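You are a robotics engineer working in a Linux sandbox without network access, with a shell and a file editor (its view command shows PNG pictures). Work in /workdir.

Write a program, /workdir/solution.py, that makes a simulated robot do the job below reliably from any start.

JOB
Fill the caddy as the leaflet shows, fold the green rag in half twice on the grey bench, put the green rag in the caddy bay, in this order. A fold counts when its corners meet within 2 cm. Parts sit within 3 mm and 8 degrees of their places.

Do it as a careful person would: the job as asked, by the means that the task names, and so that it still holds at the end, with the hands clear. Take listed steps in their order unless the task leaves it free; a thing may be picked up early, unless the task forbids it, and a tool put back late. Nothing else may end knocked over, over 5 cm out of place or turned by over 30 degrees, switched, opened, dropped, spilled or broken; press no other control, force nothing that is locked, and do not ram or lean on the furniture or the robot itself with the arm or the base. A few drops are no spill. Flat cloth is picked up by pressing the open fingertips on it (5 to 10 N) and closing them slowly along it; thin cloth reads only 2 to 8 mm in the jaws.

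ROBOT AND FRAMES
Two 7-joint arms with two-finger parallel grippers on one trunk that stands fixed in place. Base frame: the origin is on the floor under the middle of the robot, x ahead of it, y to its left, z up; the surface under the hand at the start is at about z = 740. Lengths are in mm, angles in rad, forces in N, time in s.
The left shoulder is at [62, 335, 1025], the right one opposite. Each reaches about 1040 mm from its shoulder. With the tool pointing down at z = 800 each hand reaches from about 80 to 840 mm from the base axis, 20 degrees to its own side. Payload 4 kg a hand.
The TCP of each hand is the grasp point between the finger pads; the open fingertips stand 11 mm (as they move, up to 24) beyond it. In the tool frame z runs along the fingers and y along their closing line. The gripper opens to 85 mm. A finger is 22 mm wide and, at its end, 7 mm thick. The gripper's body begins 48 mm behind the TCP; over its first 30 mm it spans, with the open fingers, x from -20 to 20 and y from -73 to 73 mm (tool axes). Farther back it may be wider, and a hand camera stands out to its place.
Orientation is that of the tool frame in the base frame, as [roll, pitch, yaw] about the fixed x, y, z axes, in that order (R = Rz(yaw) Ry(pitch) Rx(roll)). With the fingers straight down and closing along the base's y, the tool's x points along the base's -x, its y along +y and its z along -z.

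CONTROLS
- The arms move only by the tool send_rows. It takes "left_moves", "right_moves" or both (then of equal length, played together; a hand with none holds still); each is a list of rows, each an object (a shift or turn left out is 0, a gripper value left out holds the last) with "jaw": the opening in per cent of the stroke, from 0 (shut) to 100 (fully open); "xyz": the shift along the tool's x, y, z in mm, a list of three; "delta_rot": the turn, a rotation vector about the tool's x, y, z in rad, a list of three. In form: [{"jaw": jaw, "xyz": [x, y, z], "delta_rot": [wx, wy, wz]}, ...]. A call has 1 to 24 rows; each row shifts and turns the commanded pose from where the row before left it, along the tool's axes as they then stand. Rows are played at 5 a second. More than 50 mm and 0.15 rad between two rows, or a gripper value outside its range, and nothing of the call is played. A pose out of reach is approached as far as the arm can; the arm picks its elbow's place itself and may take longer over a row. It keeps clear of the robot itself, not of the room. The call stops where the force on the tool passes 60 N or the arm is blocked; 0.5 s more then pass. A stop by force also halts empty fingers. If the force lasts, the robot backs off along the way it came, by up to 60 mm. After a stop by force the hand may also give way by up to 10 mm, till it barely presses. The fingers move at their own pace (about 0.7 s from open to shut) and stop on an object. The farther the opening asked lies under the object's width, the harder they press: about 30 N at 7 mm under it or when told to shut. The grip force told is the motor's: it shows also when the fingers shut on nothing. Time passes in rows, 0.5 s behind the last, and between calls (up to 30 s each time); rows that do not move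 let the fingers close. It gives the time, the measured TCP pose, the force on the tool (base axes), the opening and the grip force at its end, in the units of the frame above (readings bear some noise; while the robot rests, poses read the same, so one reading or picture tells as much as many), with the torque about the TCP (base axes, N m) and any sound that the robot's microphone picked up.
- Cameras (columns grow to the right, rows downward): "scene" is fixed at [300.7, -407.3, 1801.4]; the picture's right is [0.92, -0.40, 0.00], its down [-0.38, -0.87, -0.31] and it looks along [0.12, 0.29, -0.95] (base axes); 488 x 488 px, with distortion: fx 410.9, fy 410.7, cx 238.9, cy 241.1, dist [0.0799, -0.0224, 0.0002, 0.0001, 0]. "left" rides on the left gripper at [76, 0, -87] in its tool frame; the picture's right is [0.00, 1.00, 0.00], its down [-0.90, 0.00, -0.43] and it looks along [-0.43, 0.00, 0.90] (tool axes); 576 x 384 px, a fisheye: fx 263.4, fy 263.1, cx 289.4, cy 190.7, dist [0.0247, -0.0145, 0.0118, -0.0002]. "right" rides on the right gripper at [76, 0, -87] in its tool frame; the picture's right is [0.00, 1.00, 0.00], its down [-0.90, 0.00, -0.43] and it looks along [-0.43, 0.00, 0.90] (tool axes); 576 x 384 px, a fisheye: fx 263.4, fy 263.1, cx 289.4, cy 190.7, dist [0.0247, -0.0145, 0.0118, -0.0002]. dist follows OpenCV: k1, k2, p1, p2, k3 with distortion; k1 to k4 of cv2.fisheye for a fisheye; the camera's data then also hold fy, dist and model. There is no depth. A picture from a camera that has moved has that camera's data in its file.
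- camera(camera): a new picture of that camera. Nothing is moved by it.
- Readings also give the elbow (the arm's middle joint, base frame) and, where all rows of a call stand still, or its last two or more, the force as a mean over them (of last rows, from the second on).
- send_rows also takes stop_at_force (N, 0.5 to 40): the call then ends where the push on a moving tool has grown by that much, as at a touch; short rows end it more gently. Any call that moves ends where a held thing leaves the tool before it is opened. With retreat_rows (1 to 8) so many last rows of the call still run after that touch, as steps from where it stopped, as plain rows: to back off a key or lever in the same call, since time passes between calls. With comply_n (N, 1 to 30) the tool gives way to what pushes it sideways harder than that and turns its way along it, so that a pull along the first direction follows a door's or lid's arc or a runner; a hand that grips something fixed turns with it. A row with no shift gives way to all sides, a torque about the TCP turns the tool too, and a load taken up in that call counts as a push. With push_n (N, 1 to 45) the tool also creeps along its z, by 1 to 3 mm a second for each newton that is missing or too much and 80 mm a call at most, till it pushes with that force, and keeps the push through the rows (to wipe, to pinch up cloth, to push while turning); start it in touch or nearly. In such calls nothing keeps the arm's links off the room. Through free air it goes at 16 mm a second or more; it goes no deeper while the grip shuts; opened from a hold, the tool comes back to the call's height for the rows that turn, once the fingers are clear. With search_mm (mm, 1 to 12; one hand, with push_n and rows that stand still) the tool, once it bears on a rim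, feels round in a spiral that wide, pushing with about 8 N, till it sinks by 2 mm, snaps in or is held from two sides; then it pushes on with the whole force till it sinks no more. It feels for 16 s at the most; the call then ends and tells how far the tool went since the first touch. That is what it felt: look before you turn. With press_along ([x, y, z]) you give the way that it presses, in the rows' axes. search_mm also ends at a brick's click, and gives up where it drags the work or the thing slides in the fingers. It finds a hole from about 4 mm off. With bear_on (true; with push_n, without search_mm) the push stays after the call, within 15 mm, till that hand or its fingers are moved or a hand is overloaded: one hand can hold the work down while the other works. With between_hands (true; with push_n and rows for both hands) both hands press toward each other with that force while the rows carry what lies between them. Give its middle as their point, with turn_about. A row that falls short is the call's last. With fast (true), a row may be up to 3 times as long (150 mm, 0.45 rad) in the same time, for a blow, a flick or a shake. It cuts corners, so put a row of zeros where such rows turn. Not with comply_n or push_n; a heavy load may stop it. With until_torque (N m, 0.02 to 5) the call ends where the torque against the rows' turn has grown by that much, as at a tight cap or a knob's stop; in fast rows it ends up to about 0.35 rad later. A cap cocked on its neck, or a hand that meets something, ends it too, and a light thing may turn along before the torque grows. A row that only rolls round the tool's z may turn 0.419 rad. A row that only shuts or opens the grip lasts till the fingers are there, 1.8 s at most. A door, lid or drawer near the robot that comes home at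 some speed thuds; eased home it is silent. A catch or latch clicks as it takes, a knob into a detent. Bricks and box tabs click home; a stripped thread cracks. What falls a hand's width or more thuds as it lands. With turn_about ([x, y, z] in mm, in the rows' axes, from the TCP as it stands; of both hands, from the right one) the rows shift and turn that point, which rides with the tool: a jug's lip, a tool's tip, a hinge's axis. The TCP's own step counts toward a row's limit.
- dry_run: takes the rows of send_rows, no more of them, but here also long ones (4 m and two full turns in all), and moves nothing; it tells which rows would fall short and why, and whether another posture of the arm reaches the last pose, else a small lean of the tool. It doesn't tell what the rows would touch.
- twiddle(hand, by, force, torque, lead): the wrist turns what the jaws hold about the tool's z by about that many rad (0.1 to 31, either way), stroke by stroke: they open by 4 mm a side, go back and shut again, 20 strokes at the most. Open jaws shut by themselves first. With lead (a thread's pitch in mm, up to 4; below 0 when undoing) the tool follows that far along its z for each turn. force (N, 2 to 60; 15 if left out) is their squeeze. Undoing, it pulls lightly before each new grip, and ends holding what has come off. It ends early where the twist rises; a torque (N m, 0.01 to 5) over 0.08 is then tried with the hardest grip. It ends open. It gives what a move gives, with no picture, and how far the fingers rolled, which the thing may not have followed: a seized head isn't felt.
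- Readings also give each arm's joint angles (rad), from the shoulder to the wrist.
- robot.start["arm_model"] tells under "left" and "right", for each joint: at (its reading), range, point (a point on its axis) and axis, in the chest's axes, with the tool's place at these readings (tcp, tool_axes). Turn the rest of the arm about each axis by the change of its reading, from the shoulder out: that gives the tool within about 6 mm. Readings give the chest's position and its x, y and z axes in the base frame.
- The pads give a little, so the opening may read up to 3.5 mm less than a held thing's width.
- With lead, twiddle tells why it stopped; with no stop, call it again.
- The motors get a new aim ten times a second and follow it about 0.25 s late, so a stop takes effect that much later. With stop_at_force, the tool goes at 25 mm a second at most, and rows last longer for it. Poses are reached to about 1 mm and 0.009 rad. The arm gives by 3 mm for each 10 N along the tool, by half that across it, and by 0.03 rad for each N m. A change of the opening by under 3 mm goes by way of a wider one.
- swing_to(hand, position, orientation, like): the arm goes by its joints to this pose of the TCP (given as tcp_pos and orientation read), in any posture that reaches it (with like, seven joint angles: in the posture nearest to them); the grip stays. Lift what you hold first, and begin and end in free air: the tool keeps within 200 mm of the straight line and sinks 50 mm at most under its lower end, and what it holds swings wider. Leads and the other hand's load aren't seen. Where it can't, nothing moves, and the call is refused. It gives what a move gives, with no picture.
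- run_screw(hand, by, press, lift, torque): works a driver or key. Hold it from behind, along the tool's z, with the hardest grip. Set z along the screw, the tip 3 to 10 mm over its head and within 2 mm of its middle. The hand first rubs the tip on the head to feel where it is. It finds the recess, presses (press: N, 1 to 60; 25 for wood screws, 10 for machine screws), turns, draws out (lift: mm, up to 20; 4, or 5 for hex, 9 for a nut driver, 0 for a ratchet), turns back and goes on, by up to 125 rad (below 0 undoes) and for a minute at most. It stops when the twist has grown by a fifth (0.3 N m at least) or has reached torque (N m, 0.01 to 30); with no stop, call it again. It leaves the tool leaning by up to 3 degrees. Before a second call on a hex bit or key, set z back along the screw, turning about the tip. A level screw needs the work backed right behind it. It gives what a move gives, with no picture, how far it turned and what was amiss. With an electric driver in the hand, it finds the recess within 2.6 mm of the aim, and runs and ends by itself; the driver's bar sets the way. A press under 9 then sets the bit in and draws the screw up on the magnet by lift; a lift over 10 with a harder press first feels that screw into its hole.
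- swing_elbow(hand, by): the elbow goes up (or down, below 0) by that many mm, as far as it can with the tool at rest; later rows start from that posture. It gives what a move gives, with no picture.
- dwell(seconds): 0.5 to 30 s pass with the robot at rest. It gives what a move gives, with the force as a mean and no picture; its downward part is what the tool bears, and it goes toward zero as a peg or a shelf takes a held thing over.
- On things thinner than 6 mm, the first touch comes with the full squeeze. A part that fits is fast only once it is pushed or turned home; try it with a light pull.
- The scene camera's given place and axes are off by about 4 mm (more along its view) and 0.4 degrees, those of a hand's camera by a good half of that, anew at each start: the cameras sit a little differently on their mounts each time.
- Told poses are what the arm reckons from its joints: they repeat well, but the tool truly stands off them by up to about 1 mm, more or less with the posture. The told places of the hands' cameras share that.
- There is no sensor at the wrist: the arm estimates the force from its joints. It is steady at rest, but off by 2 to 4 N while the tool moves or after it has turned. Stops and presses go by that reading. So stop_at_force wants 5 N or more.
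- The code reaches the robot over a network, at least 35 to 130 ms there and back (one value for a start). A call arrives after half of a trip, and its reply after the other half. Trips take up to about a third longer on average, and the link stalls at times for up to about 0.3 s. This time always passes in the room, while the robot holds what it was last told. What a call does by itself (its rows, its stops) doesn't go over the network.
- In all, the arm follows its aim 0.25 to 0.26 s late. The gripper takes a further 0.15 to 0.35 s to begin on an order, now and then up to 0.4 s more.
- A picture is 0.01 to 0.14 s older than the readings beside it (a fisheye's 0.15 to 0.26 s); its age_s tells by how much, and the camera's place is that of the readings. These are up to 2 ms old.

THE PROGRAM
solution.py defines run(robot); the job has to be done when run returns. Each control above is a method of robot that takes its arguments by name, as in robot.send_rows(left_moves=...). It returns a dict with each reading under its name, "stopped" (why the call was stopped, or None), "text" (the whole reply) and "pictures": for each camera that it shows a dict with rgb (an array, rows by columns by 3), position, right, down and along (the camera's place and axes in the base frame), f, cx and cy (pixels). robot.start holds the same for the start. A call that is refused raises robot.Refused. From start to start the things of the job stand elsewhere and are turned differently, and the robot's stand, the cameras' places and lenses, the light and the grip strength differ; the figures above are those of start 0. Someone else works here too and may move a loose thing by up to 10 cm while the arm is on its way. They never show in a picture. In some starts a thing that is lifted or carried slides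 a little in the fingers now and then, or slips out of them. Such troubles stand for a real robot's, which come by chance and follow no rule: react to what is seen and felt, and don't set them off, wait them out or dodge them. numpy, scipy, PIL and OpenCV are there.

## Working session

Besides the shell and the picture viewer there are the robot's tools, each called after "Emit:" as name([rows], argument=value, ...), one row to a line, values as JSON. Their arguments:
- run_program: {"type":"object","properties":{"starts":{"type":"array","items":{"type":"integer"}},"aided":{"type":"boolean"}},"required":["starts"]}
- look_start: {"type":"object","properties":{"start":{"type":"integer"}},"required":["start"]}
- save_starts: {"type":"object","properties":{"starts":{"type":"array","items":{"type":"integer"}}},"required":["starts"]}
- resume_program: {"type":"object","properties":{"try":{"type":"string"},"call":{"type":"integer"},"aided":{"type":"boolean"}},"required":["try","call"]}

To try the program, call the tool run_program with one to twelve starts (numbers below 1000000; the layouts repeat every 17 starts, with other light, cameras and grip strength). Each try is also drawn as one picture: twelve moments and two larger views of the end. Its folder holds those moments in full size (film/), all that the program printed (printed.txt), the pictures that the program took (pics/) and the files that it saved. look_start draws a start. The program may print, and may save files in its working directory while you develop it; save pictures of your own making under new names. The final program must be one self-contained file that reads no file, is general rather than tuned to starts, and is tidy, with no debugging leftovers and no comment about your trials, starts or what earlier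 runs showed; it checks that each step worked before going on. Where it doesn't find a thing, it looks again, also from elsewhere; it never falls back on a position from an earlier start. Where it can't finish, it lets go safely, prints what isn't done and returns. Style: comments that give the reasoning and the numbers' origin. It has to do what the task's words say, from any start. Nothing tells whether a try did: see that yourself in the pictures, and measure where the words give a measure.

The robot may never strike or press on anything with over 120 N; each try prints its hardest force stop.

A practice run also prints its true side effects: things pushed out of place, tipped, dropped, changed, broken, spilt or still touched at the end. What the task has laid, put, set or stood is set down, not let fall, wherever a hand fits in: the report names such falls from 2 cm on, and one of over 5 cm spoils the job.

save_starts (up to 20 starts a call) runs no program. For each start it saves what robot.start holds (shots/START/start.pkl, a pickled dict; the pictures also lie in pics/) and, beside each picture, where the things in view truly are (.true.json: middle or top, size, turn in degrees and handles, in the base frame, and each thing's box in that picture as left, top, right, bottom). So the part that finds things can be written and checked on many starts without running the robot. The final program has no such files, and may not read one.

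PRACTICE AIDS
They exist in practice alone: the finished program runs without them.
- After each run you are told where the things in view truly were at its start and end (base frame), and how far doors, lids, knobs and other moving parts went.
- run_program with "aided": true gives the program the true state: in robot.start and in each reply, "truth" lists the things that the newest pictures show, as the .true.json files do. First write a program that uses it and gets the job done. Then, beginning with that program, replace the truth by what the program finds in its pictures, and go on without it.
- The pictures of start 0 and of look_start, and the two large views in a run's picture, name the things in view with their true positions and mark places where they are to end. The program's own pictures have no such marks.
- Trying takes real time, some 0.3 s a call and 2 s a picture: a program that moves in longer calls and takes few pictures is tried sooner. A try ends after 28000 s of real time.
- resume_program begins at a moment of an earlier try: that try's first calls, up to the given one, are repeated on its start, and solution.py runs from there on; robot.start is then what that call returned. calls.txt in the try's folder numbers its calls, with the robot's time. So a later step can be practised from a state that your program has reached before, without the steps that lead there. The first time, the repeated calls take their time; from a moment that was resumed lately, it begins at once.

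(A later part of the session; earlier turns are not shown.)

```bash
cd /workdir/dev; wc -l p*.py t_*.py dbg*.py; cat p50_rag.py | head -420
```

```text
   200 p10_geom.py
   360 p20_motion.py
   239 p30_sight.py
   191 p35_things.py
   214 p38_site.py
   346 p40_parts.py
   775 p50_rag.py
    38 p60_run.py
    14 t_clear.py
    30 t_drag.py
    14 t_fold2.py
    10 t_full.py
    33 t_guard.py
    26 t_land.py
     6 t_parts.py
    10 t_rag.py
    20 t_scoop.py
    15 t_site.py
    10 t_stow.py
    27 t_survey.py
    46 dbg.py
    21 dbg_parts.py
    39 dbg_rag.py
  2684 total


# ---------------------------------------------------------- seeing the rag

# The rag's print: six cells a side, each a green field and then a pale line, so
# that one of any two opposite edges ends in a pale hem.
RAG, CELL, LINE = 297.0, 49.5, 7.0


def tints(view):
    """Log ratios green/red and green/blue, zero on grey things, and log brightness."""
    rgb = cv2.GaussianBlur(view.rgb.astype(np.float32), (0, 0), 0.7) + 6
    red, green, blue = np.moveaxis(np.log(rgb), 2, 0)
    a, b = green - red, green - blue
    grey = (np.abs(a) < 0.22) & (np.abs(b) < 0.25) & (rgb[..., 1] > 60)
    return a - np.median(a[grey]), b - np.median(b[grey]), green


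class Corner:
    """One of the rag's own corners, with its edges ahead and back along the outline."""

    def __init__(self, p, ahead, back):
        self.p, self.ahead, self.back = p, ahead, back


class Sheet:
    """The rag as one picture shows it, mapped onto the surface under it."""

    def __init__(self, view, z=BENCH + 2):
        self.view, self.z = view, z
        a, b, brightness = tints(view)
        self.green, self.pale = np.minimum(a, b), b + brightness / 2
        origin = np.array([100.0, -600.0, z])
        x, y = np.meshgrid(np.arange(900.0), np.arange(1400.0), indexing="ij")
        green = self.read(self.green, origin + np.dstack([x, y, 0 * x]))
        core = cv2.erode((green > 0.14).astype(np.uint8), np.ones((9, 9))) > 0
        if core.sum() < 800:
            raise Trouble("the rag is not in view")
        self.level = float(np.median(green[core]))
        mask = cv2.morphologyEx((green > 0.45 * self.level).astype(np.uint8), cv2.MORPH_OPEN,
                                np.ones((3, 3)))
        mask = cv2.morphologyEx(mask, cv2.MORPH_CLOSE,  # bridges the pale lines
                                cv2.getStructuringElement(cv2.MORPH_ELLIPSE, (21, 21)))
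        line = max(cv2.findContours(mask, cv2.RETR_EXTERNAL, cv2.CHAIN_APPROX_NONE)[0],
                   key=cv2.contourArea)
        self.area = cv2.contourArea(line)
        self.origin, self.mask = origin, cv2.drawContours(0 * mask, [line], 0, 1, -1)
        rows, columns = np.nonzero(self.mask[::2, ::2])
        self.points = origin + 2.0 * np.column_stack([rows, columns, 0 * rows])
        self.middle = self.points.mean(0)
        ring = ndimage.gaussian_filter1d(line[:, 0, ::-1].astype(float), 1.5, axis=0, mode="wrap")
        if cv2.contourArea(ring.astype(np.float32), True) < 0:
            ring = ring[::-1]
        ring = np.vstack([ring, ring[:1]])
        run = np.append(0, np.cumsum(np.linalg.norm(np.diff(ring, axis=0), axis=1)))
        at = np.arange(0, run[-1], 2.0)  # anticlockwise, a point every 2 mm
        self.outline = origin + np.column_stack([np.interp(at, run, ring[:, 0]),
                                                 np.interp(at, run, ring[:, 1]), 0 * at])

    @property
    def cut_off(self):
        """Whether it runs out of the picture or under a hand."""
        beyond = self.outline + 0.08 * (self.outline - self.middle)
        return (self.read(self.view.clear, beyond) < 0.5).mean() > 0.06

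    def read(self, image, points):
        return sample(image, self.view.project(points))

    def profile(self, image, p, u, steps, half_width):
        """Values at p + steps * u, as the median over a band across u."""
        across = np.arange(-half_width, half_width + 1, 2.0)[:, None, None] * np.cross(UP, u)
        return np.median(self.read(image, p + np.asarray(steps)[:, None] * u + across), axis=0)

    def along(self, i):
        return self.outline[np.asarray(i) % len(self.outline)]

    def end(self, u):
        """The farthest point along u, and the way into the cloth from there."""
        p = self.outline[np.argmax(self.outline @ u)]
        near = self.points[np.linalg.norm(self.points - p, axis=1) < 55]
        return p, unit(near.mean(0) - p)

    def corners(self):
        """Square bends of the outline where the print starts as it does at an edge."""
        def edge(i, j):
            points = self.along(np.arange(i, j, np.sign(j - i)))
            _, spread, axes = np.linalg.svd(points - points.mean(0), full_matrices=False)
            way = axes[0] * np.sign(axes[0] @ (points[-1] - points[0]))
            return points.mean(0), way, spread[1] / np.sqrt(len(points))

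        def cell(p, u, v):
            g = self.profile(self.green, p + 22 * u, v, np.arange(64.0), 15)
            return (min(g[6:35].min(), g[55:].max()) - g[39:52].min()) / max(np.median(g[6:35]), 0.05)

        i = np.arange(len(self.outline))
        a, b = self.along(i + 12) - self.outline, self.along(i - 12) - self.outline
        inner = np.arctan2(np.cross(a, b)[:, 2], (a * b).sum(1)) % (2 * np.pi)
        found = []
        for k in i[(inner == ndimage.minimum_filter1d(inner, 15, mode="wrap")) & (inner < 2.1)]:
            (p, u, bent_u), (q, v, bent_v) = edge(k + 3, k + 26), edge(k - 3, k - 26)
            if abs(u @ v) > 0.35 or max(bent_u, bent_v) > 2.2:
                continue
            p = p + u * np.linalg.solve(np.column_stack([u, -v])[:2], (q - p)[:2])[0]
            if min(cell(p, u, v), cell(p, v, u)) > 0.35 and norm(p - self.outline[k]) < 9:
                found.append(Corner(p, u, v))
        return found

    def covers(self, points):
        return sample(self.mask, (np.asarray(points) - self.origin)[..., 1::-1]) > 0

    def runs(self):
        """Stretches of the outline that follow a thread, as (first, last) index.

        There the pale lines meet the outline squarely and a cell apart.
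        """
        count = len(self.outline)
        i = np.arange(count)
        tangent = self.along(i + 8) - self.along(i - 8)
        tangent /= np.linalg.norm(tangent, axis=1)[:, None]
        depth = np.arange(5, 34, 4.0)[:, None]
        bands = np.array([self.read(self.green, self.outline[:, None] + depth * way[:, None])
                          for way in np.cross(UP, tangent) + np.multiply.outer([0, -0.17, 0.17], tangent)])
        pale, field = bands.max(2).min(0), np.median(bands[0], axis=1)
        beside = np.minimum(np.roll(field, 7), np.roll(field, -7))
        lines = i[(pale == ndimage.minimum_filter1d(pale, 21, mode="wrap")) & (pale < 0.72 * beside)
                  & (beside > 0.6 * self.level)]

        def linked(a, b):
            chord = self.along(b) - self.along(a)
            return (abs(norm(chord) - CELL) < 9 and (b - a) % count < 32
                    and min(unit(chord) @ tangent[a], unit(chord) @ tangent[b]) > 0.95)

        def reach(a, step):
            beyond = self.along(a + step * np.arange(26)) - self.along(a)
            straight = np.abs(np.cross(beyond, tangent[a % count])[:, 2]) < 4 + np.arange(26) / 8
            return a + step * (np.argmin(np.append(straight, False)) - 1)

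        links = {a: b for a, b in zip(lines, np.roll(lines, -1)) if linked(a, b)}
        found = []
        for first in set(links) - set(links.values()):
            last = first
            while last in links:
                last = links[last]
            found.append((reach(first, -1), reach(first + (last - first) % count, 1)))
        return found

    def inset(self, i, step, ridge):
        """The first place from outline point i on where a pinch has both fingers on the cloth."""
        inward = np.cross(UP, ridge)
        fingers = np.array([way * 26 * inward + x * ridge for way in (-1, 1) for x in (-8, 8)])
        for k in range(9, 40):
            p = self.along(i + step * k) + 32 * inward
            if self.covers(p + fingers).all():
                return p
        return None

    def pale_line(self, p, u, within=9):
        """The middle of the pale line that crosses the way u near p, or None."""
        steps = np.arange(-within - 6, within + 6.1, 0.5)
        g = ndimage.gaussian_filter1d(self.profile(self.green, p, u, steps, 14), 3)
        k = int(np.argmin(g))
        if abs(steps[k]) > within or g[k] > 0.72 * min(g[:k].max(), g[k:].max()):
            return None
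        return p + steps[k] * u

    def border(self, p, u, half_width=14):
        """Where the green ends on the way u from p, a point within 40 mm of that edge."""
        steps = np.arange(-40, 40, 0.5)
        g = self.profile(self.green, p, u, steps, half_width)
        green = np.nonzero(g > 0.62 * self.level)[0]
        if not len(green):
            raise Trouble("the rag's edge is not where its outline is")
        return p + steps[green.max()] * u

    def near_corner(self, guess, out, n):
        """The green's corner near a guess, where an end facing `out` meets the edge facing -n."""
        p, q = self.border(guess + 35 * n, out, 24), self.border(guess - 35 * out, -n, 24)
        return p + n * ((q - p) @ n)

    def rim(self, p, u):
        """Where the cloth ends on the way u from p: a pale hem may lie outside the green.

        The hem is 0.2 paler than the ground beyond it; blur carries 2 mm past any edge.
        """
        border, steps = self.border(p, u, 12), np.arange(0, 20, 0.5)
        pale = self.profile(self.pale, border, u, steps, 12)
        return border + (steps[np.argmax(pale < pale[-8:].mean() + 0.08)] - 2) * u

    def hemmed(self, a, b):
        """Whether the edge that runs anticlockwise from a to b ends in a pale hem."""
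        out = np.cross(unit(b - a), UP)
        widths = [(self.rim(p, out) - self.border(p, out, 12)) @ out for p in np.linspace(a, b, 14)[2:-2]]
        return np.median(widths) > 0.6 * LINE

    def breadth(self, p, u):
        """How broad the folded cloth is along u through p, a point midway."""
        return float((self.rim(p + RAG / 4 * u, u) - self.rim(p - RAG / 4 * u, -u)) @ u)

    def rectangle(self):
        """Middle, long axis, the two side lengths and the share of it that is green."""
        middle, size, angle = cv2.minAreaRect(self.outline[:, :2].astype(np.float32))
        axis = heading(np.radians(angle) + (np.pi / 2 if size[1] > size[0] else 0))
        return at_height(middle, self.z), axis, max(size), min(size), self.area / np.prod(size)

    def midline(self, first, last):
        """Ends of the middle line that runs beside a stretch of the outline.

        None unless that is a whole free edge and the cloth is flat to well beyond
        the line: full width, square corners and the printed lines at their pitch.
        """
        if last - first < 125:
            return None
        edge = self.along(np.arange(first + 8, last - 7))
        e = unit(edge[-20:].mean(0) - edge[:20].mean(0))
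        n = np.cross(UP, e)
        local = (self.points - edge.mean(0)) @ np.column_stack([e, n])
        low, high = np.percentile(local[(local[:, 1] > 20) & (local[:, 1] < 200), 0], [0.5, 99.5])
        covered = ((local > [low, 0]) & (local < [high, 220])).all(1).sum() * 4 / ((high - low) * 220)
        if abs(high - low - (RAG - LINE)) > 13 or covered < 0.93:
            return None
        a, b = (edge.mean(0) + x * e for x in (low, high))
        hem = self.hemmed(a, b)
        ends = []
        for corner, out in ((a, -e), (b, e)):
            cut = ((self.near_corner(corner, out, n) - self.outline) @ unit(out - n)).min()
            p = self.border(corner - 27 * out, -n) - LINE / 2 * n
            # Neither a corner that is tucked under nor a deep far flap would drop open.
            if cut > 5 or not self.covers([p + 235 * n]).all():
                return None
            for _ in range(3):
                p = self.pale_line(p + CELL * n, n, 6)
                if p is None:
                    return None
            # The middle is one border of the third line: the one away from the hem.
            ends.append(self.rim(p + 20 * n, out) - n * (20 + (LINE if hem else -LINE) / 2))
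        return ends if abs(norm(ends[1] - ends[0]) - RAG) < 16 else None


# -------------------------------------------------------- handling the rag

class Hold:
    """A pinch at a point: the fingertips slide and raise a pleat along `ridge`."""

    WIDTH = 48.0

    def __init__(self, hand, p, ridge, tilt=np.zeros(3)):
        self.hand, self.p = hand, p
        side = angle_of(ridge)
        self.side = side + np.pi * (abs(wrap(side - hand.bearing(p))) > 2.5)
        self.leaning = {"along": self.side, "tilt": tilt}

        def place(R):  # a leaning fingertip touches with a corner, 11 mm off its middle
            return p + 4 * UP - R @ [-11 * np.clip(R[2, 0] / 0.15, -1, 1), 0, finger_length(self.WIDTH)]

        self.down = Goal(*hand.least_lean(place, self.side, **self.leaning), speed=60)

    def approach(self, height):
        return [self.hand.tip_at(self.p + height * UP, self.side, jaw=self.WIDTH, tilt=self.leaning["tilt"]),
                self.hand.tip_at(self.p + 30 * UP, self.side, **self.leaning), self.down]


class RagWork:
    """Spreads the rag, folds it twice and lays it in the bay."""

    PLEAT = 24.0  # half of a pinch's opening stands between the pads
    # So far the cloth juts over the bench's side to be gripped. In a crease the inner
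    # layers end a centimetre short of the outer ones, so a crease must jut farther.
    JUT, CREASE_JUT = 24.0, 38.0
    INSET = 23.0  # from the cloth's side to the middle of a pad that is wholly on it
    # Jaw readings: a layer squeezes to 1.1 mm, and a pleat or a folded edge has two.
    HELD, FIRM, PLAIN = 1.4, 1.8, 2.7
    GROUND = ("bench", "bay", "next table")

    def __init__(self, rig, site):
        self.rig, self.site = rig, site
        self.left, self.right = rig.hands
        self.rounds = 0  # counts the fresh beginnings, so that each differs from the last
        self.tries = 0  # how often it may yet be hung from its near edge
        self.doubled = ()  # the hands that last found a flap under their end of that edge

    # The free part of the bench: left of the caddy, and not too near the left shoulder.
    near = property(lambda self: max(self.site.front + 35, 330))
    low = property(lambda self: self.site.caddy.left)
    high = property(lambda self: self.site.left)
    mid = property(lambda self: min(self.low + 235, (self.low + self.high) / 2 + 5))
    # In front of the bench, where cloth can hang; the robot's own stand ends at x = 165.
    brink = property(lambda self: max(self.site.front - 45, 178))

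    # -- moves

    def look_down(self, hand, x, y, distance, side=0.0, z=BENCH + 2):
        for aside in (0, 50, 100):  # the right hand gives way to the left arm
            goal = hand.aim(np.array([x, y - aside, BENCH]), distance, side)
            with contextlib.suppress(Blocked):
                try:
                    hand.go(hand.shifted(UP * max(900 - hand.tip[2], 0), jaw=60), goal)
                except Blocked:
                    hand.travel(goal, jaw=60)
                return Sheet(hand.look(), z)
        raise Trouble(f"the {hand.name} hand cannot look at the rag")

    def make_room(self, room):
        """The right hand waits high up, so far right of the caddy's left end."""
        right = self.right
        aside = right.tip_at(np.array([self.near + 60, max(self.low - room, -520), 1050]), 0.6, jaw=60)
        if norm(right.p - aside.p) > 20:
            try:
                right.go(right.shifted(UP * max(930 - right.tip[2], 0) - 20 * LEFT), aside)
            except Blocked:
                self.site.retreat()
                right.travel(aside)

    def see(self, x, y, distance, room=170, z=BENCH + 2):
        self.make_room(room)
        return self.look_down(self.left, x, y, distance, z=z)

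    def find(self):
        """A picture of the whole rag, wherever it has come to lie."""
        front = self.site.front
        for x, y in ((self.near + 155, self.mid), self.site.caddy.t[:2], (front + 420, self.mid),
                     (front + 400, self.high + 60)):
            with contextlib.suppress(Trouble):
                sheet = self.see(x, y, 510, 170 + max(self.mid - y, 0))
                if sheet.cut_off:
                    x, y = sheet.middle[:2]
                    with contextlib.suppress(Trouble):
                        sheet = self.see(max(x, self.near + 60), y, 510, 170 + max(self.mid - y, 0))
                return sheet
        raise Trouble("the rag is nowhere to be seen")

    def holds(self, choice):
        """Holds for (hand, place, ridge, tilt), on the bench or in the bay; raises Blocked if unfit."""
        holds = []
        for hand, p, *way in choice:
            on_table = p[0] > self.site.front + 275 and p[1] < self.high + 150
            if p[0] < self.site.front + 25 or (p[1] > self.high - 25 and not on_table):
                raise Blocked("there is no bench under the fingers")
            holds.append(Hold(hand, at_height(p, BENCH + Caddy.FLOOR * self.site.caddy.covers(p)), *way))
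        return holds

    def approach(self, holds):
        height = 220 if max(hold.hand.tip[2] for hold in holds) > BENCH + 120 else 45
        return self.rig.rows({hold.hand: hold.approach(height) for hold in holds}, self.GROUND)

    def pinch(self, holds, push):
        """Close on the cloth and lift it a little."""
        rig, hands = self.rig, [hold.hand for hold in holds]
        stopped = rig.send(self.approach(holds))
        if stopped:
            raise Trouble(stopped)
        closing = [{"jaw": 100 * width / Hand.STROKE} for width in (*np.linspace(Hold.WIDTH, 0, 9), 0)]
        rig.send(dict.fromkeys(hands, closing[:1] * 3), push_n=push)
        rig.send(dict.fromkeys(hands, closing), push_n=push)
        rig.send(rig.rows({hand: [hand.shifted(18 * UP, 70)] for hand in hands}, list(self.site.solids)))
        rig.send(dict.fromkeys(hands, [{"jaw": 0}]))

    def take(self, choices, firm=HELD):
        """Pinch at the first choice that the hands can reach; tells whether there was one.

        A miss is tried again with more push, within the 5 to 10 N that the task tells.
        """
        for choice in choices:
            with contextlib.suppress(Blocked):
                holds = self.holds(choice)
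                self.approach(holds)
                break
        else:
            return False
        self.pinch(holds, 6.5)
        for hold, push in itertools.product(holds, (8, 9.5)):
            if hold.hand.width < firm:
                hold.hand.grip(Hold.WIDTH)
                self.pinch([hold], push)
        if min(hold.hand.width for hold in holds) < firm:
            raise Trouble("the fingers missed the cloth")
        return True

    def let_go(self, *hands, sweep=2 * UP, width=32):
        """Open and rise; a sweep first tips a standing crease over."""
        self.rig.send({hand: [{"jaw": 100 * width / Hand.STROKE}] for hand in hands})
        self.rig.go({hand: [hand.shifted(sweep, 80), hand.shifted(sweep + 70 * UP)] for hand in hands},
                    touching=self.GROUND)

    def slip_off(self, hand):
        """Open a little and draw a slanted hand back from under the cloth."""
        hand.grip(13)
        back = -40 * hand.R[:, 2]
        hand.go(hand.shifted(back, 50), hand.shifted(back + 60 * UP), touching=self.GROUND)

    @staticmethod
    def apart(span):
        """The lean that keeps the hands' bodies clear of each other at a span."""
        return float(np.interp(span, [90, 200], [0.36, 0.0]))

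    def across(self, a, b):
        """The choice, if any, of pinches for both hands at two points with the pleats on their line.

        The left arm can reach over the right one, but not the other way round.
        """
        a, b = sorted((a, b), key=lambda p: -p @ heading(1.0))
        e, lean = unit(a - b), self.apart(norm(a - b))
        if e @ heading(1.0) > 0.2 and norm(a - b) > 90:
            yield (self.left, a, e, toward(-e, lean)), (self.right, b, e, toward(e, lean))

    def abreast(self, span, *places):
        """Both hands, `span` apart across the robot, with their middle through (x, y, height, speed).

        From where they stand they wheel round their middle, so the span is kept.
        """
        left, right = self.left, self.right
        stops = [(np.array([x, y, BENCH + z]), np.pi / 2, speed) for x, y, z, speed in places]
        middle, angle = (left.tip + right.tip) / 2, angle_of(left.tip - right.tip)
        for t in np.linspace(1, 0, int(abs(angle - np.pi / 2) / 0.4) + 2)[1:-1]:
            stops.insert(0, (middle + t * (stops[-len(places)][0] - middle),
                             angle + t * (np.pi / 2 - angle), places[0][3]))
        self.rig.go({hand: [hand.tip_at(p + way * span / 2 * heading(side), side, speed,
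                                        tilt=toward(-way * heading(side), self.apart(span)))
                            for p, side, speed in stops]
                     for hand, way in ((left, 1), (right, -1))}, touching=self.GROUND)
```

```bash
cd /workdir/dev; sed -n 420,900p p50_rag.py
```

```text
    def lane(self, span):
        """The y at which two hands so far apart work clear of the caddy."""
        return max(self.mid, self.low + 50 + span / 2)

    def lay_out(self, hang=245.0, end=None, left_at=None):
        """Lift what both hands hold, draw it taut and lay it down trailing, the hands at x = `end`.

        Cloth that lands on the bench gets its lower edge rolled under. So it is
        let down in front of the bench and drawn up over the edge, which combs it flat.
        """
        rig, left, right, front = self.rig, self.left, self.right, self.site.front
        span = max(norm(left.tip - right.tip) - 10, 88)
        rig.go({hand: [hand.shifted(70 * UP, 150)] for hand in rig.hands}, touching=self.GROUND)
        self.abreast(span, (self.near + 50, self.lane(span), hang + 55, 200))
        pull = [{"xyz": (left.R.T @ LEFT * 10).tolist()}] * int((430 - span) / 10 + 1)
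        taut = rig.send({left: pull}, stop_at_force=5.5)
        span = max(norm(left.tip - right.tip) - 7, 88)
        if not taut or min(left.width, right.width) < 0.6:
            raise Trouble("the rag slipped")
        last = self.lane(span) if left_at is None else left_at - span / 2
        # Where the bench stands close, the left arm's foot is in the right hand's way.
        for x, y in itertools.product(self.brink + np.array([0, 25, 90]), np.linspace(last, self.low + 40 + span / 2, 5)):
            with contextlib.suppress(Blocked):
                return self.abreast(span, (x, y, hang + 40, 180), (x, y, hang + 25, 25), (x, y, max(hang - 130, 65), 180),
                                    (x + 90, y + (last - y) / 3, 55, 160), (end or self.near + 275, last, 13, 160))
        raise Trouble("the hands find no way to lay the rag down")

    def recover(self):
        """Set down whatever the hands hold, on the free part of the bench, and lift them clear."""
        left, right = self.left, self.right
        aloft = [hand for hand in (right, left) if 0.5 < hand.width < 15 and hand.tip[2] > BENCH + 40]
        if len(aloft) == 2:
            with contextlib.suppress(Trouble):
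                span = max(norm(left.tip - right.tip) - 10, 88)
                self.abreast(span, (self.near + 230, self.lane(span), 20, 150))
                aloft = []
        for hand in self.rig.hands:
            if hand not in aloft[-1:]:
                hand.grip(36)
        for hand in aloft[-1:]:
            with contextlib.suppress(Trouble):
                self.site.retreat(but=hand)
                down = np.array([self.near + 200, self.mid, BENCH + 30])
                hand.travel(hand.tip_at(down + [-120, 0, 300], hand.bearing(down)))
                hand.go(hand.tip_at(down, speed=150))
            hand.grip(36)
        self.site.retreat()

    # -- clearing the caddy

    def pull_clear(self):
        """Lift the heap away if it lies against the caddy, which is held down: a tip may be caught on it."""
        left, right, caddy = self.left, self.right, self.site.caddy
        sheet = self.find()
        gaps = caddy.gap(sheet.points)
        if gaps.min() > 10:
            return
        contact, pin = sheet.points[gaps < gaps.min() + 10].mean(0), caddy.point(10, 0, Caddy.FLOOR)
        places = sheet.points[gaps > 35 + 15 * (self.rounds % 3)][::40]
        places = places[np.argsort(np.linalg.norm(places - contact, axis=1))]
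        self.rounds += 1
        right.travel(right.tip_at(pin + 45 * UP, right.bearing(pin)), jaw=0)
        right.go(right.tip_at(pin + UP, speed=50), touching=["bay"])
        self.rig.send({right: [{}] * 5}, push_n=22, bear_on=True)
        if not self.take([(left, p, heading(np.pi / 2 - turned))] for p in places for turned in (0, 0.8)):
            raise Trouble("the hand finds no place to take the rag")
        far = np.array([self.near + 200, self.high - 110, BENCH])
        left.go(left.tip_at(at_height(left.tip, BENCH + 150), speed=70),
                left.tip_at(at_height(left.tip, BENCH + 380)), touching=self.GROUND)
        left.go(left.tip_at((left.tip + far) / 2 + 90 * UP), left.tip_at(far + 25 * UP), touching=self.GROUND)
        self.let_go(left)
        right.go(right.shifted(100 * UP), touching=["bay"])
        self.site.retreat()

    # -- spreading

    def ends(self, sheet):
        """Choices for one pinch of the left hand: corners first, then ends, then anywhere."""
        turns = 2.4 * (self.rounds + np.arange(8))  # the golden angle spreads them evenly
        ends = [(c.p, unit(c.ahead + c.back)) for c in sheet.corners()][self.rounds % 3:]
        for p, inward in ends + [sheet.end(heading(angle)) for angle in turns]:
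            yield [(self.left, p + 32 * inward, -inward)]
        for p, angle in zip(np.random.default_rng(self.rounds).permutation(sheet.points), np.arange(60)):
            yield [(self.left, p, heading(angle))]

    def draw_out(self, choices):
        """Hang the rag from the left hand and draw it over the bench's front edge.

        Gives the way in which it was drawn; the hand still holds.
        """
        left, front = self.left, self.site.front
        if not self.take(choices, self.FIRM):
            raise Trouble("the hand finds no place to take the rag")
        # The rag hangs up to 390 mm long; the narrower the bench, the more it is drawn ahead.
        aside = min(335, self.high - self.low - 100)
        run = np.array([max(np.sqrt(450 ** 2 - aside ** 2), self.near + 250 - front), aside, 0])
        edge, brink = (np.array([x, self.low + 60, BENCH]) for x in (front, self.brink))
        over, side = np.array([self.near + 110, self.mid, 960]), angle_of(run)
        if left.tip[1] < self.low + 20:  # it must not be dragged through the caddy
            over[2] = BENCH + 420
            lift = [left.shifted(60 * UP, 100), left.tip_at(at_height(left.tip, over[2]))]
        else:
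            lift = [left.shifted(30 * UP + 30 * unit(over - left.tip), 100)]
        left.go(*lift, left.tip_at(over), left.tip_at(edge + [110, 40, 400], side), touching=self.GROUND)
        if left.width < self.HELD:  # past the edge, a rag that creeps out would fall to the floor
            raise Trouble("the rag is slipping")
        left.go(left.tip_at(brink + 390 * UP, side), left.tip_at(brink + 150 * UP, side, 240),
                left.tip_at(edge + 0.25 * run + 80 * UP, side), left.tip_at(edge + run + 25 * UP, side))
        return unit(run)

    def tail(self, sheet, way):
        """Choices for the left hand at the end that has trailed."""
        tip, inward = sheet.end(-way)
        for angle in (0, 0.6, -0.6, np.pi):
            yield [(self.left, tip + 32 * inward, turn(UP * angle) @ -inward)]

    def beside_tail(self, sheet, way):
        """Choices for the right hand near the trailing corner, those well off the diagonal first."""
        tip, inward = sheet.end(-way)
        for (deep, wide), sign, turned in itertools.product(
                ((80, 42), (70, 34), (58, 24), (45, 12), (32, 0)), (1, -1), (0, -0.5, 0.5)):
            p = tip + deep * inward + sign * wide * np.cross(inward, UP)
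            ridge = heading(angle_of(way) + turned)
            if not wide or sheet.covers(p + np.outer([-28, 28], np.cross(UP, ridge))).all():
                yield [(self.right, p, ridge)]

    def apex(self, sheet):
        """Choices for the right hand at the corner that has trailed from the left hand's."""
        tip, inward = sheet.end(-AHEAD)
        edge = unit((self.left.tip - tip) * [1, 1, 0])
        place = tip + 22 * edge + 30 * np.cross(edge, UP) * np.sign(np.cross(edge, UP) @ inward)
        for angle, lean in ((0, 0), (0.4, 0), (0.8, 0.3), (1.3, 0.3)):
            ridge = turn(UP * angle) @ edge
            yield [(self.right, place, ridge, toward(ridge, lean))]

    def open_up(self, sheet):
        """Get two neighbouring corners into the hands and lay the rag down from them.

        Whatever hangs lowest is a corner, and it trails last when the rag is laid
        down. So hanging it from anywhere yields a corner for the left hand. Hung
        taut between that and a place beside the opposite corner, the rag makes two
        flaps of unequal length; the longer one's tip is a neighbouring corner.
        """
        left, right = self.left, self.right
        choices = self.ends(sheet)
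        if sheet.middle[1] < self.low + 60:
            self.make_room(600)
        for _ in range(4):
            way = self.draw_out(choices)
            sheet = self.look_down(right, *(left.tip - 250 * way)[:2], 400, 0.6)
            if (left.tip - sheet.end(-way)[0]) @ way > RAG - 32:  # else it is still tangled
                break
            self.make_room(170)
            self.let_go(left)
            choices = itertools.chain(self.tail(sheet, way), self.ends(sheet))
        else:
            return
        if self.take(self.beside_tail(sheet, way)):
            self.lay_out()
            if norm(left.tip - right.tip) > RAG - 55:  # else both hands are on one edge already
                self.let_go(right)
                if self.take(self.apex(self.look_down(right, self.near + 130, right.tip[1] + 60, 360, 0.6))):
                    self.lay_out()
        self.let_go(*[hand for hand in self.rig.hands if hand.width < 20])

    @staticmethod
    def near_runs(sheet):
        """The outline's straight stretches that face the robot, the longest first."""
        for first, last in sorted(sheet.runs(), key=lambda run: run[0] - run[1]):
            e = unit(sheet.along(last) - sheet.along(first))
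            if e[1] < -0.6:
                yield first, last, e

    def edge_holds(self, sheet):
        """Choices of pinches at both ends of the near edge, clear of a flap along its side."""
        for first, last, e in self.near_runs(sheet):
            a, b = sheet.inset(first, 1, e), sheet.inset(last, -1, e)
            if last - first > 85 and a is not None and b is not None:
                yield from self.across(a + 60 * e * (self.left in self.doubled),
                                       b - 60 * e * (self.right in self.doubled))

    def middle_holds(self, sheet):
        """Choices of pinches at both ends of the middle line, if the cloth is flat."""
        for first, last, e in self.near_runs(sheet):
            ends = sheet.midline(first, last)
            if ends:
                yield from self.across(ends[0] + self.INSET * e, ends[1] - self.INSET * e)

    def spread(self):
        """Work the rag flat, till the hands hold its middle line.

        Once it is open, some tries are spent on hanging it from the edge that
        has trailed: each lets the folds along the other edge drop out.
        """
        while self.rig.readings["clock"] < PATIENCE:
            sheet = self.find()
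            if self.take(self.middle_holds(sheet)):
                return
            self.tries -= 1
            if self.tries >= 0 and self.take(self.edge_holds(sheet)):
                self.doubled = [hand for hand in self.rig.hands if hand.width > self.PLAIN]
                self.lay_out()
                self.let_go(self.left, self.right)
            else:
                self.rounds, self.tries, self.doubled = self.rounds + 1, 5, ()
                self.open_up(sheet)
        raise Trouble("the rag could not be spread")

    # -- folding

    def fold_once(self):
        """Lift the flat cloth by its middle line: the halves hang side by side."""
        self.tries, hang = 0, RAG / 2 - self.PLEAT
        self.lay_out(hang, self.site.front + 55 + hang, self.high + self.JUT - self.INSET)
        self.let_go(self.left, self.right, sweep=2 * UP + 40 * AHEAD, width=26)

    def half(self):
        """The once-folded rag: sheet, middle, and the way along the crease."""
        sheet = self.see(self.site.front + 130, self.high - 100, 300, room=600)
        middle, axis, long, short, filled = sheet.rectangle()
        e = axis * np.sign(axis[1])
        if not (RAG - 35 < long < RAG + 10 and RAG / 2 - 16 < short < RAG / 2 + 11 and filled > 0.87):
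            raise Trouble(f"the first fold came out {long:.0f} by {short:.0f} mm")
        return sheet, middle, e

    def take_overhang(self, edge, out, jut):
        """Grip the cloth that juts over the bench at `edge`, one finger from below.

        On the bench a fingertip rides over the lowest layer; here it gets under all.
        """
        left, side, width = self.left, angle_of(np.cross(out, UP)), 80.0
        origin = at_height(edge + out * (self.high - edge[1]) / out[1], BENCH)

        def goal(y, z, width, speed):  # for the tip of the lower pad
            pad = origin + y * out + z * UP
            pose = left.least_lean(lambda R: pad - R @ [0, -width / 2, finger_length(width)], side,
                                   along=side, tilt=toward(-out, 0.9))
            return Goal(*pose, jaw=width, speed=speed)

        under = max(-0.8 * jut - 18, -48)  # the slanted pad then passes beneath the cloth's edge
        left.go(goal(jut + 22, 170, width, 200), goal(jut + 22, 30, width, 200),
                goal(jut + 22, under, width, 100))
        left.go(goal(7, under, width, 50), goal(5, 2, width, 50),
                *[goal(5, 2, w, 50) for w in np.linspace(width, 0, 11)[1:]], touching=["bench"])
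        left.grip(0)
        if left.width < self.HELD:
            raise Trouble("the fingers missed the rag's end")

    def rolled(self, point, way, roll, side, speed=90):
        """The goal for the left fingertips at a point, with the wrist tipped along a way."""
        return self.left.tip_at(point, side, speed, along=side, tilt=toward(-way, roll))

    def fold_again(self):
        """Carry the half's left end over onto the right one; gives that end and the way from it.

        It is first drawn out so far that the new crease comes to jut over the
        bench's side: only there can all four layers be gripped as they lie.
        """
        left = self.left
        sheet, middle, e = self.half()
        n = np.cross(e, UP)  # from the free edges to the crease
        free, taken = (sheet.near_corner(middle + way * RAG / 2 * e - RAG / 4 * n, way * e, n) for way in (-1, 1))
        hemmed, end = sheet.hemmed(free + 25 * n, free + 135 * n), sheet.rim(free + 48 * n, -e)
        # Held 48 mm from the free edges, their corners are too short to flop over.
        self.take_overhang(taken + 48 * n, e, RAG - (self.high - end[1]) / e[1])
        side, across, length = left.side, (left.tip - taken) @ n, (left.tip - end) @ e
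        origin = at_height(left.tip + e * (self.high - left.tip[1]) / e[1], BENCH)

        def at(x, y, z, roll):
            return self.rolled(origin + x * n + y * e + z * UP, e, roll, side)

        drawn = length - RAG / 2 + self.CREASE_JUT + 6  # cloth between the bench's side and the fingers
        left.go(at(0, 15, 35, 0.7), at(0, 0.7 * drawn, 0.66 * drawn, 0.3), at(0, 72, 120, 0.1),
                at(0, self.CREASE_JUT + 6, 120, 0.0), touching=["bench"])
        sheet = Sheet(left.look())
        free = sheet.near_corner(origin + (drawn - length) * e - across * n, -e, n)
        end = sheet.rim(free + 48 * n, -e)
        origin = at_height(end, BENCH) + (across - 48) * n + (RAG - length) * e
        # The far corner hangs and lands first. Coming down from its side unrolls it.
        left.go(at(16, 88, 100, -0.3), at(30, 40, 62, -0.8), at(21, 11, 37, -0.9), at(0, 3, 17, -0.9),
                touching=["bench"])
        self.slip_off(left)
        sheet = self.see(self.site.front + 130, self.high - 50, 280, room=600, z=BENCH + 5)
        # The top layer's first line tells where that layer ends, whatever lies under it.
        line = sheet.pale_line(end - 20 * n + (CELL - LINE / 2 + LINE * (not hemmed) + 6) * e, e, 13)
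        breadth = max(sheet.breadth(end + (RAG / 4 - 48) * n + y * e, n) for y in (25, 70))
        self.measures = (line if line is None else (line - end) @ e - 46 - LINE * (not hemmed), breadth)
        if line is None or breadth > RAG / 2 + 12:
            raise Trouble("the second fold's corners do not meet")
        return sheet.border(end + (RAG / 4 - 48) * n, -e, 40), e

    def fold(self):
        self.spread()
        self.fold_once()
        return self.fold_again()

    # -- stowing

    def bay_goals(self, hang):
        """The way down behind the bay's wall, over it and across the bay, the rag trailing."""
        caddy = self.site.caddy
        ways = sorted((heading(caddy.yaw + k * np.pi / 2) for k in (1, -1)), key=lambda u: -u @ heading(0.4))
        stops = [(-125, hang + 45), (-125, hang + 12), (-85, hang + 5), (-40, hang - 22), (15, 48),
                 (hang - RAG / 4 - 14, 15)]
        for way in ways:
            with contextlib.suppress(Blocked):
                side = angle_of(way) - np.pi / 2
                goals = [self.rolled(caddy.bay + x * way + z * UP, way, 0.0, side) for x, z in stops]
                if min(self.rig.gap({self.left: self.left.balls(goal.p, goal.R, 32, laden=False)}, ["bay"])[0]
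                       for goal in goals) > 3:
                    return way, goals
        raise Trouble("the hand does not fit into the bay")

    def carry(self, hang):
        """Bring the hanging rag before the bay; gives the way across the bay and the goals on it."""
        left, site, waiting = self.left, self.site, Goal(self.left.p, self.left.R)
        left.load = np.array([(x, 0, Hand.SHUT + hang - 22, 22) for x in range(-60, 61, 30)], float)
        try:
            left.travel(self.bay_goals(hang)[1][0])
            if not site.track_caddy(left.look()):
                left.travel(waiting)
                site.find_caddy()
                self.make_room(600)
                left.travel(self.bay_goals(hang)[1][0])
        finally:
            left.load = np.empty((0, 4))
        return self.bay_goals(hang)

    def stow(self, end, out):
        """Take the folded rag by its last crease and lay it in the bay."""
        left = self.left
        crease = end + RAG / 2 * out  # it droops, and so seems nearer in a picture
        self.take_overhang(crease, out, crease[1] - self.high)
        hang = (left.tip - end) @ out
        left.go(self.rolled(left.tip + 55 * UP, out, 0.6, left.side),
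                left.tip_at(left.tip + 170 * UP - 50 * out), left.tip_at(left.tip + 300 * UP - 120 * out),
                touching=["bench"])
        way, goals = self.carry(hang)
        left.go(*goals, touching=["bay"])
        self.let_go(left, sweep=36 * way + 24 * UP)

    def check_stowed(self):
        """Corners that miss each other by 2 cm widen the outline by half of that."""
        caddy = self.site.caddy
        sheet = Sheet(self.left.view(caddy.bay, 270, (0.0, -0.7, 0.7)), caddy.bay[2] + 5)
        _, _, long, short, filled = sheet.rectangle()
        self.measures = (long, short, filled)
        if not caddy.covers(sheet.outline, 4).all():
            raise Trouble("the rag is not all in the bay")
        if not (short > RAG / 2 - 18 and long < RAG / 2 + 13 and filled > 0.86):
            raise Trouble(f"in the bay the rag measures {long:.0f} by {short:.0f} mm")

    def fold_and_stow(self):
        self.stow(*self.fold())
        self.check_stowed()
```

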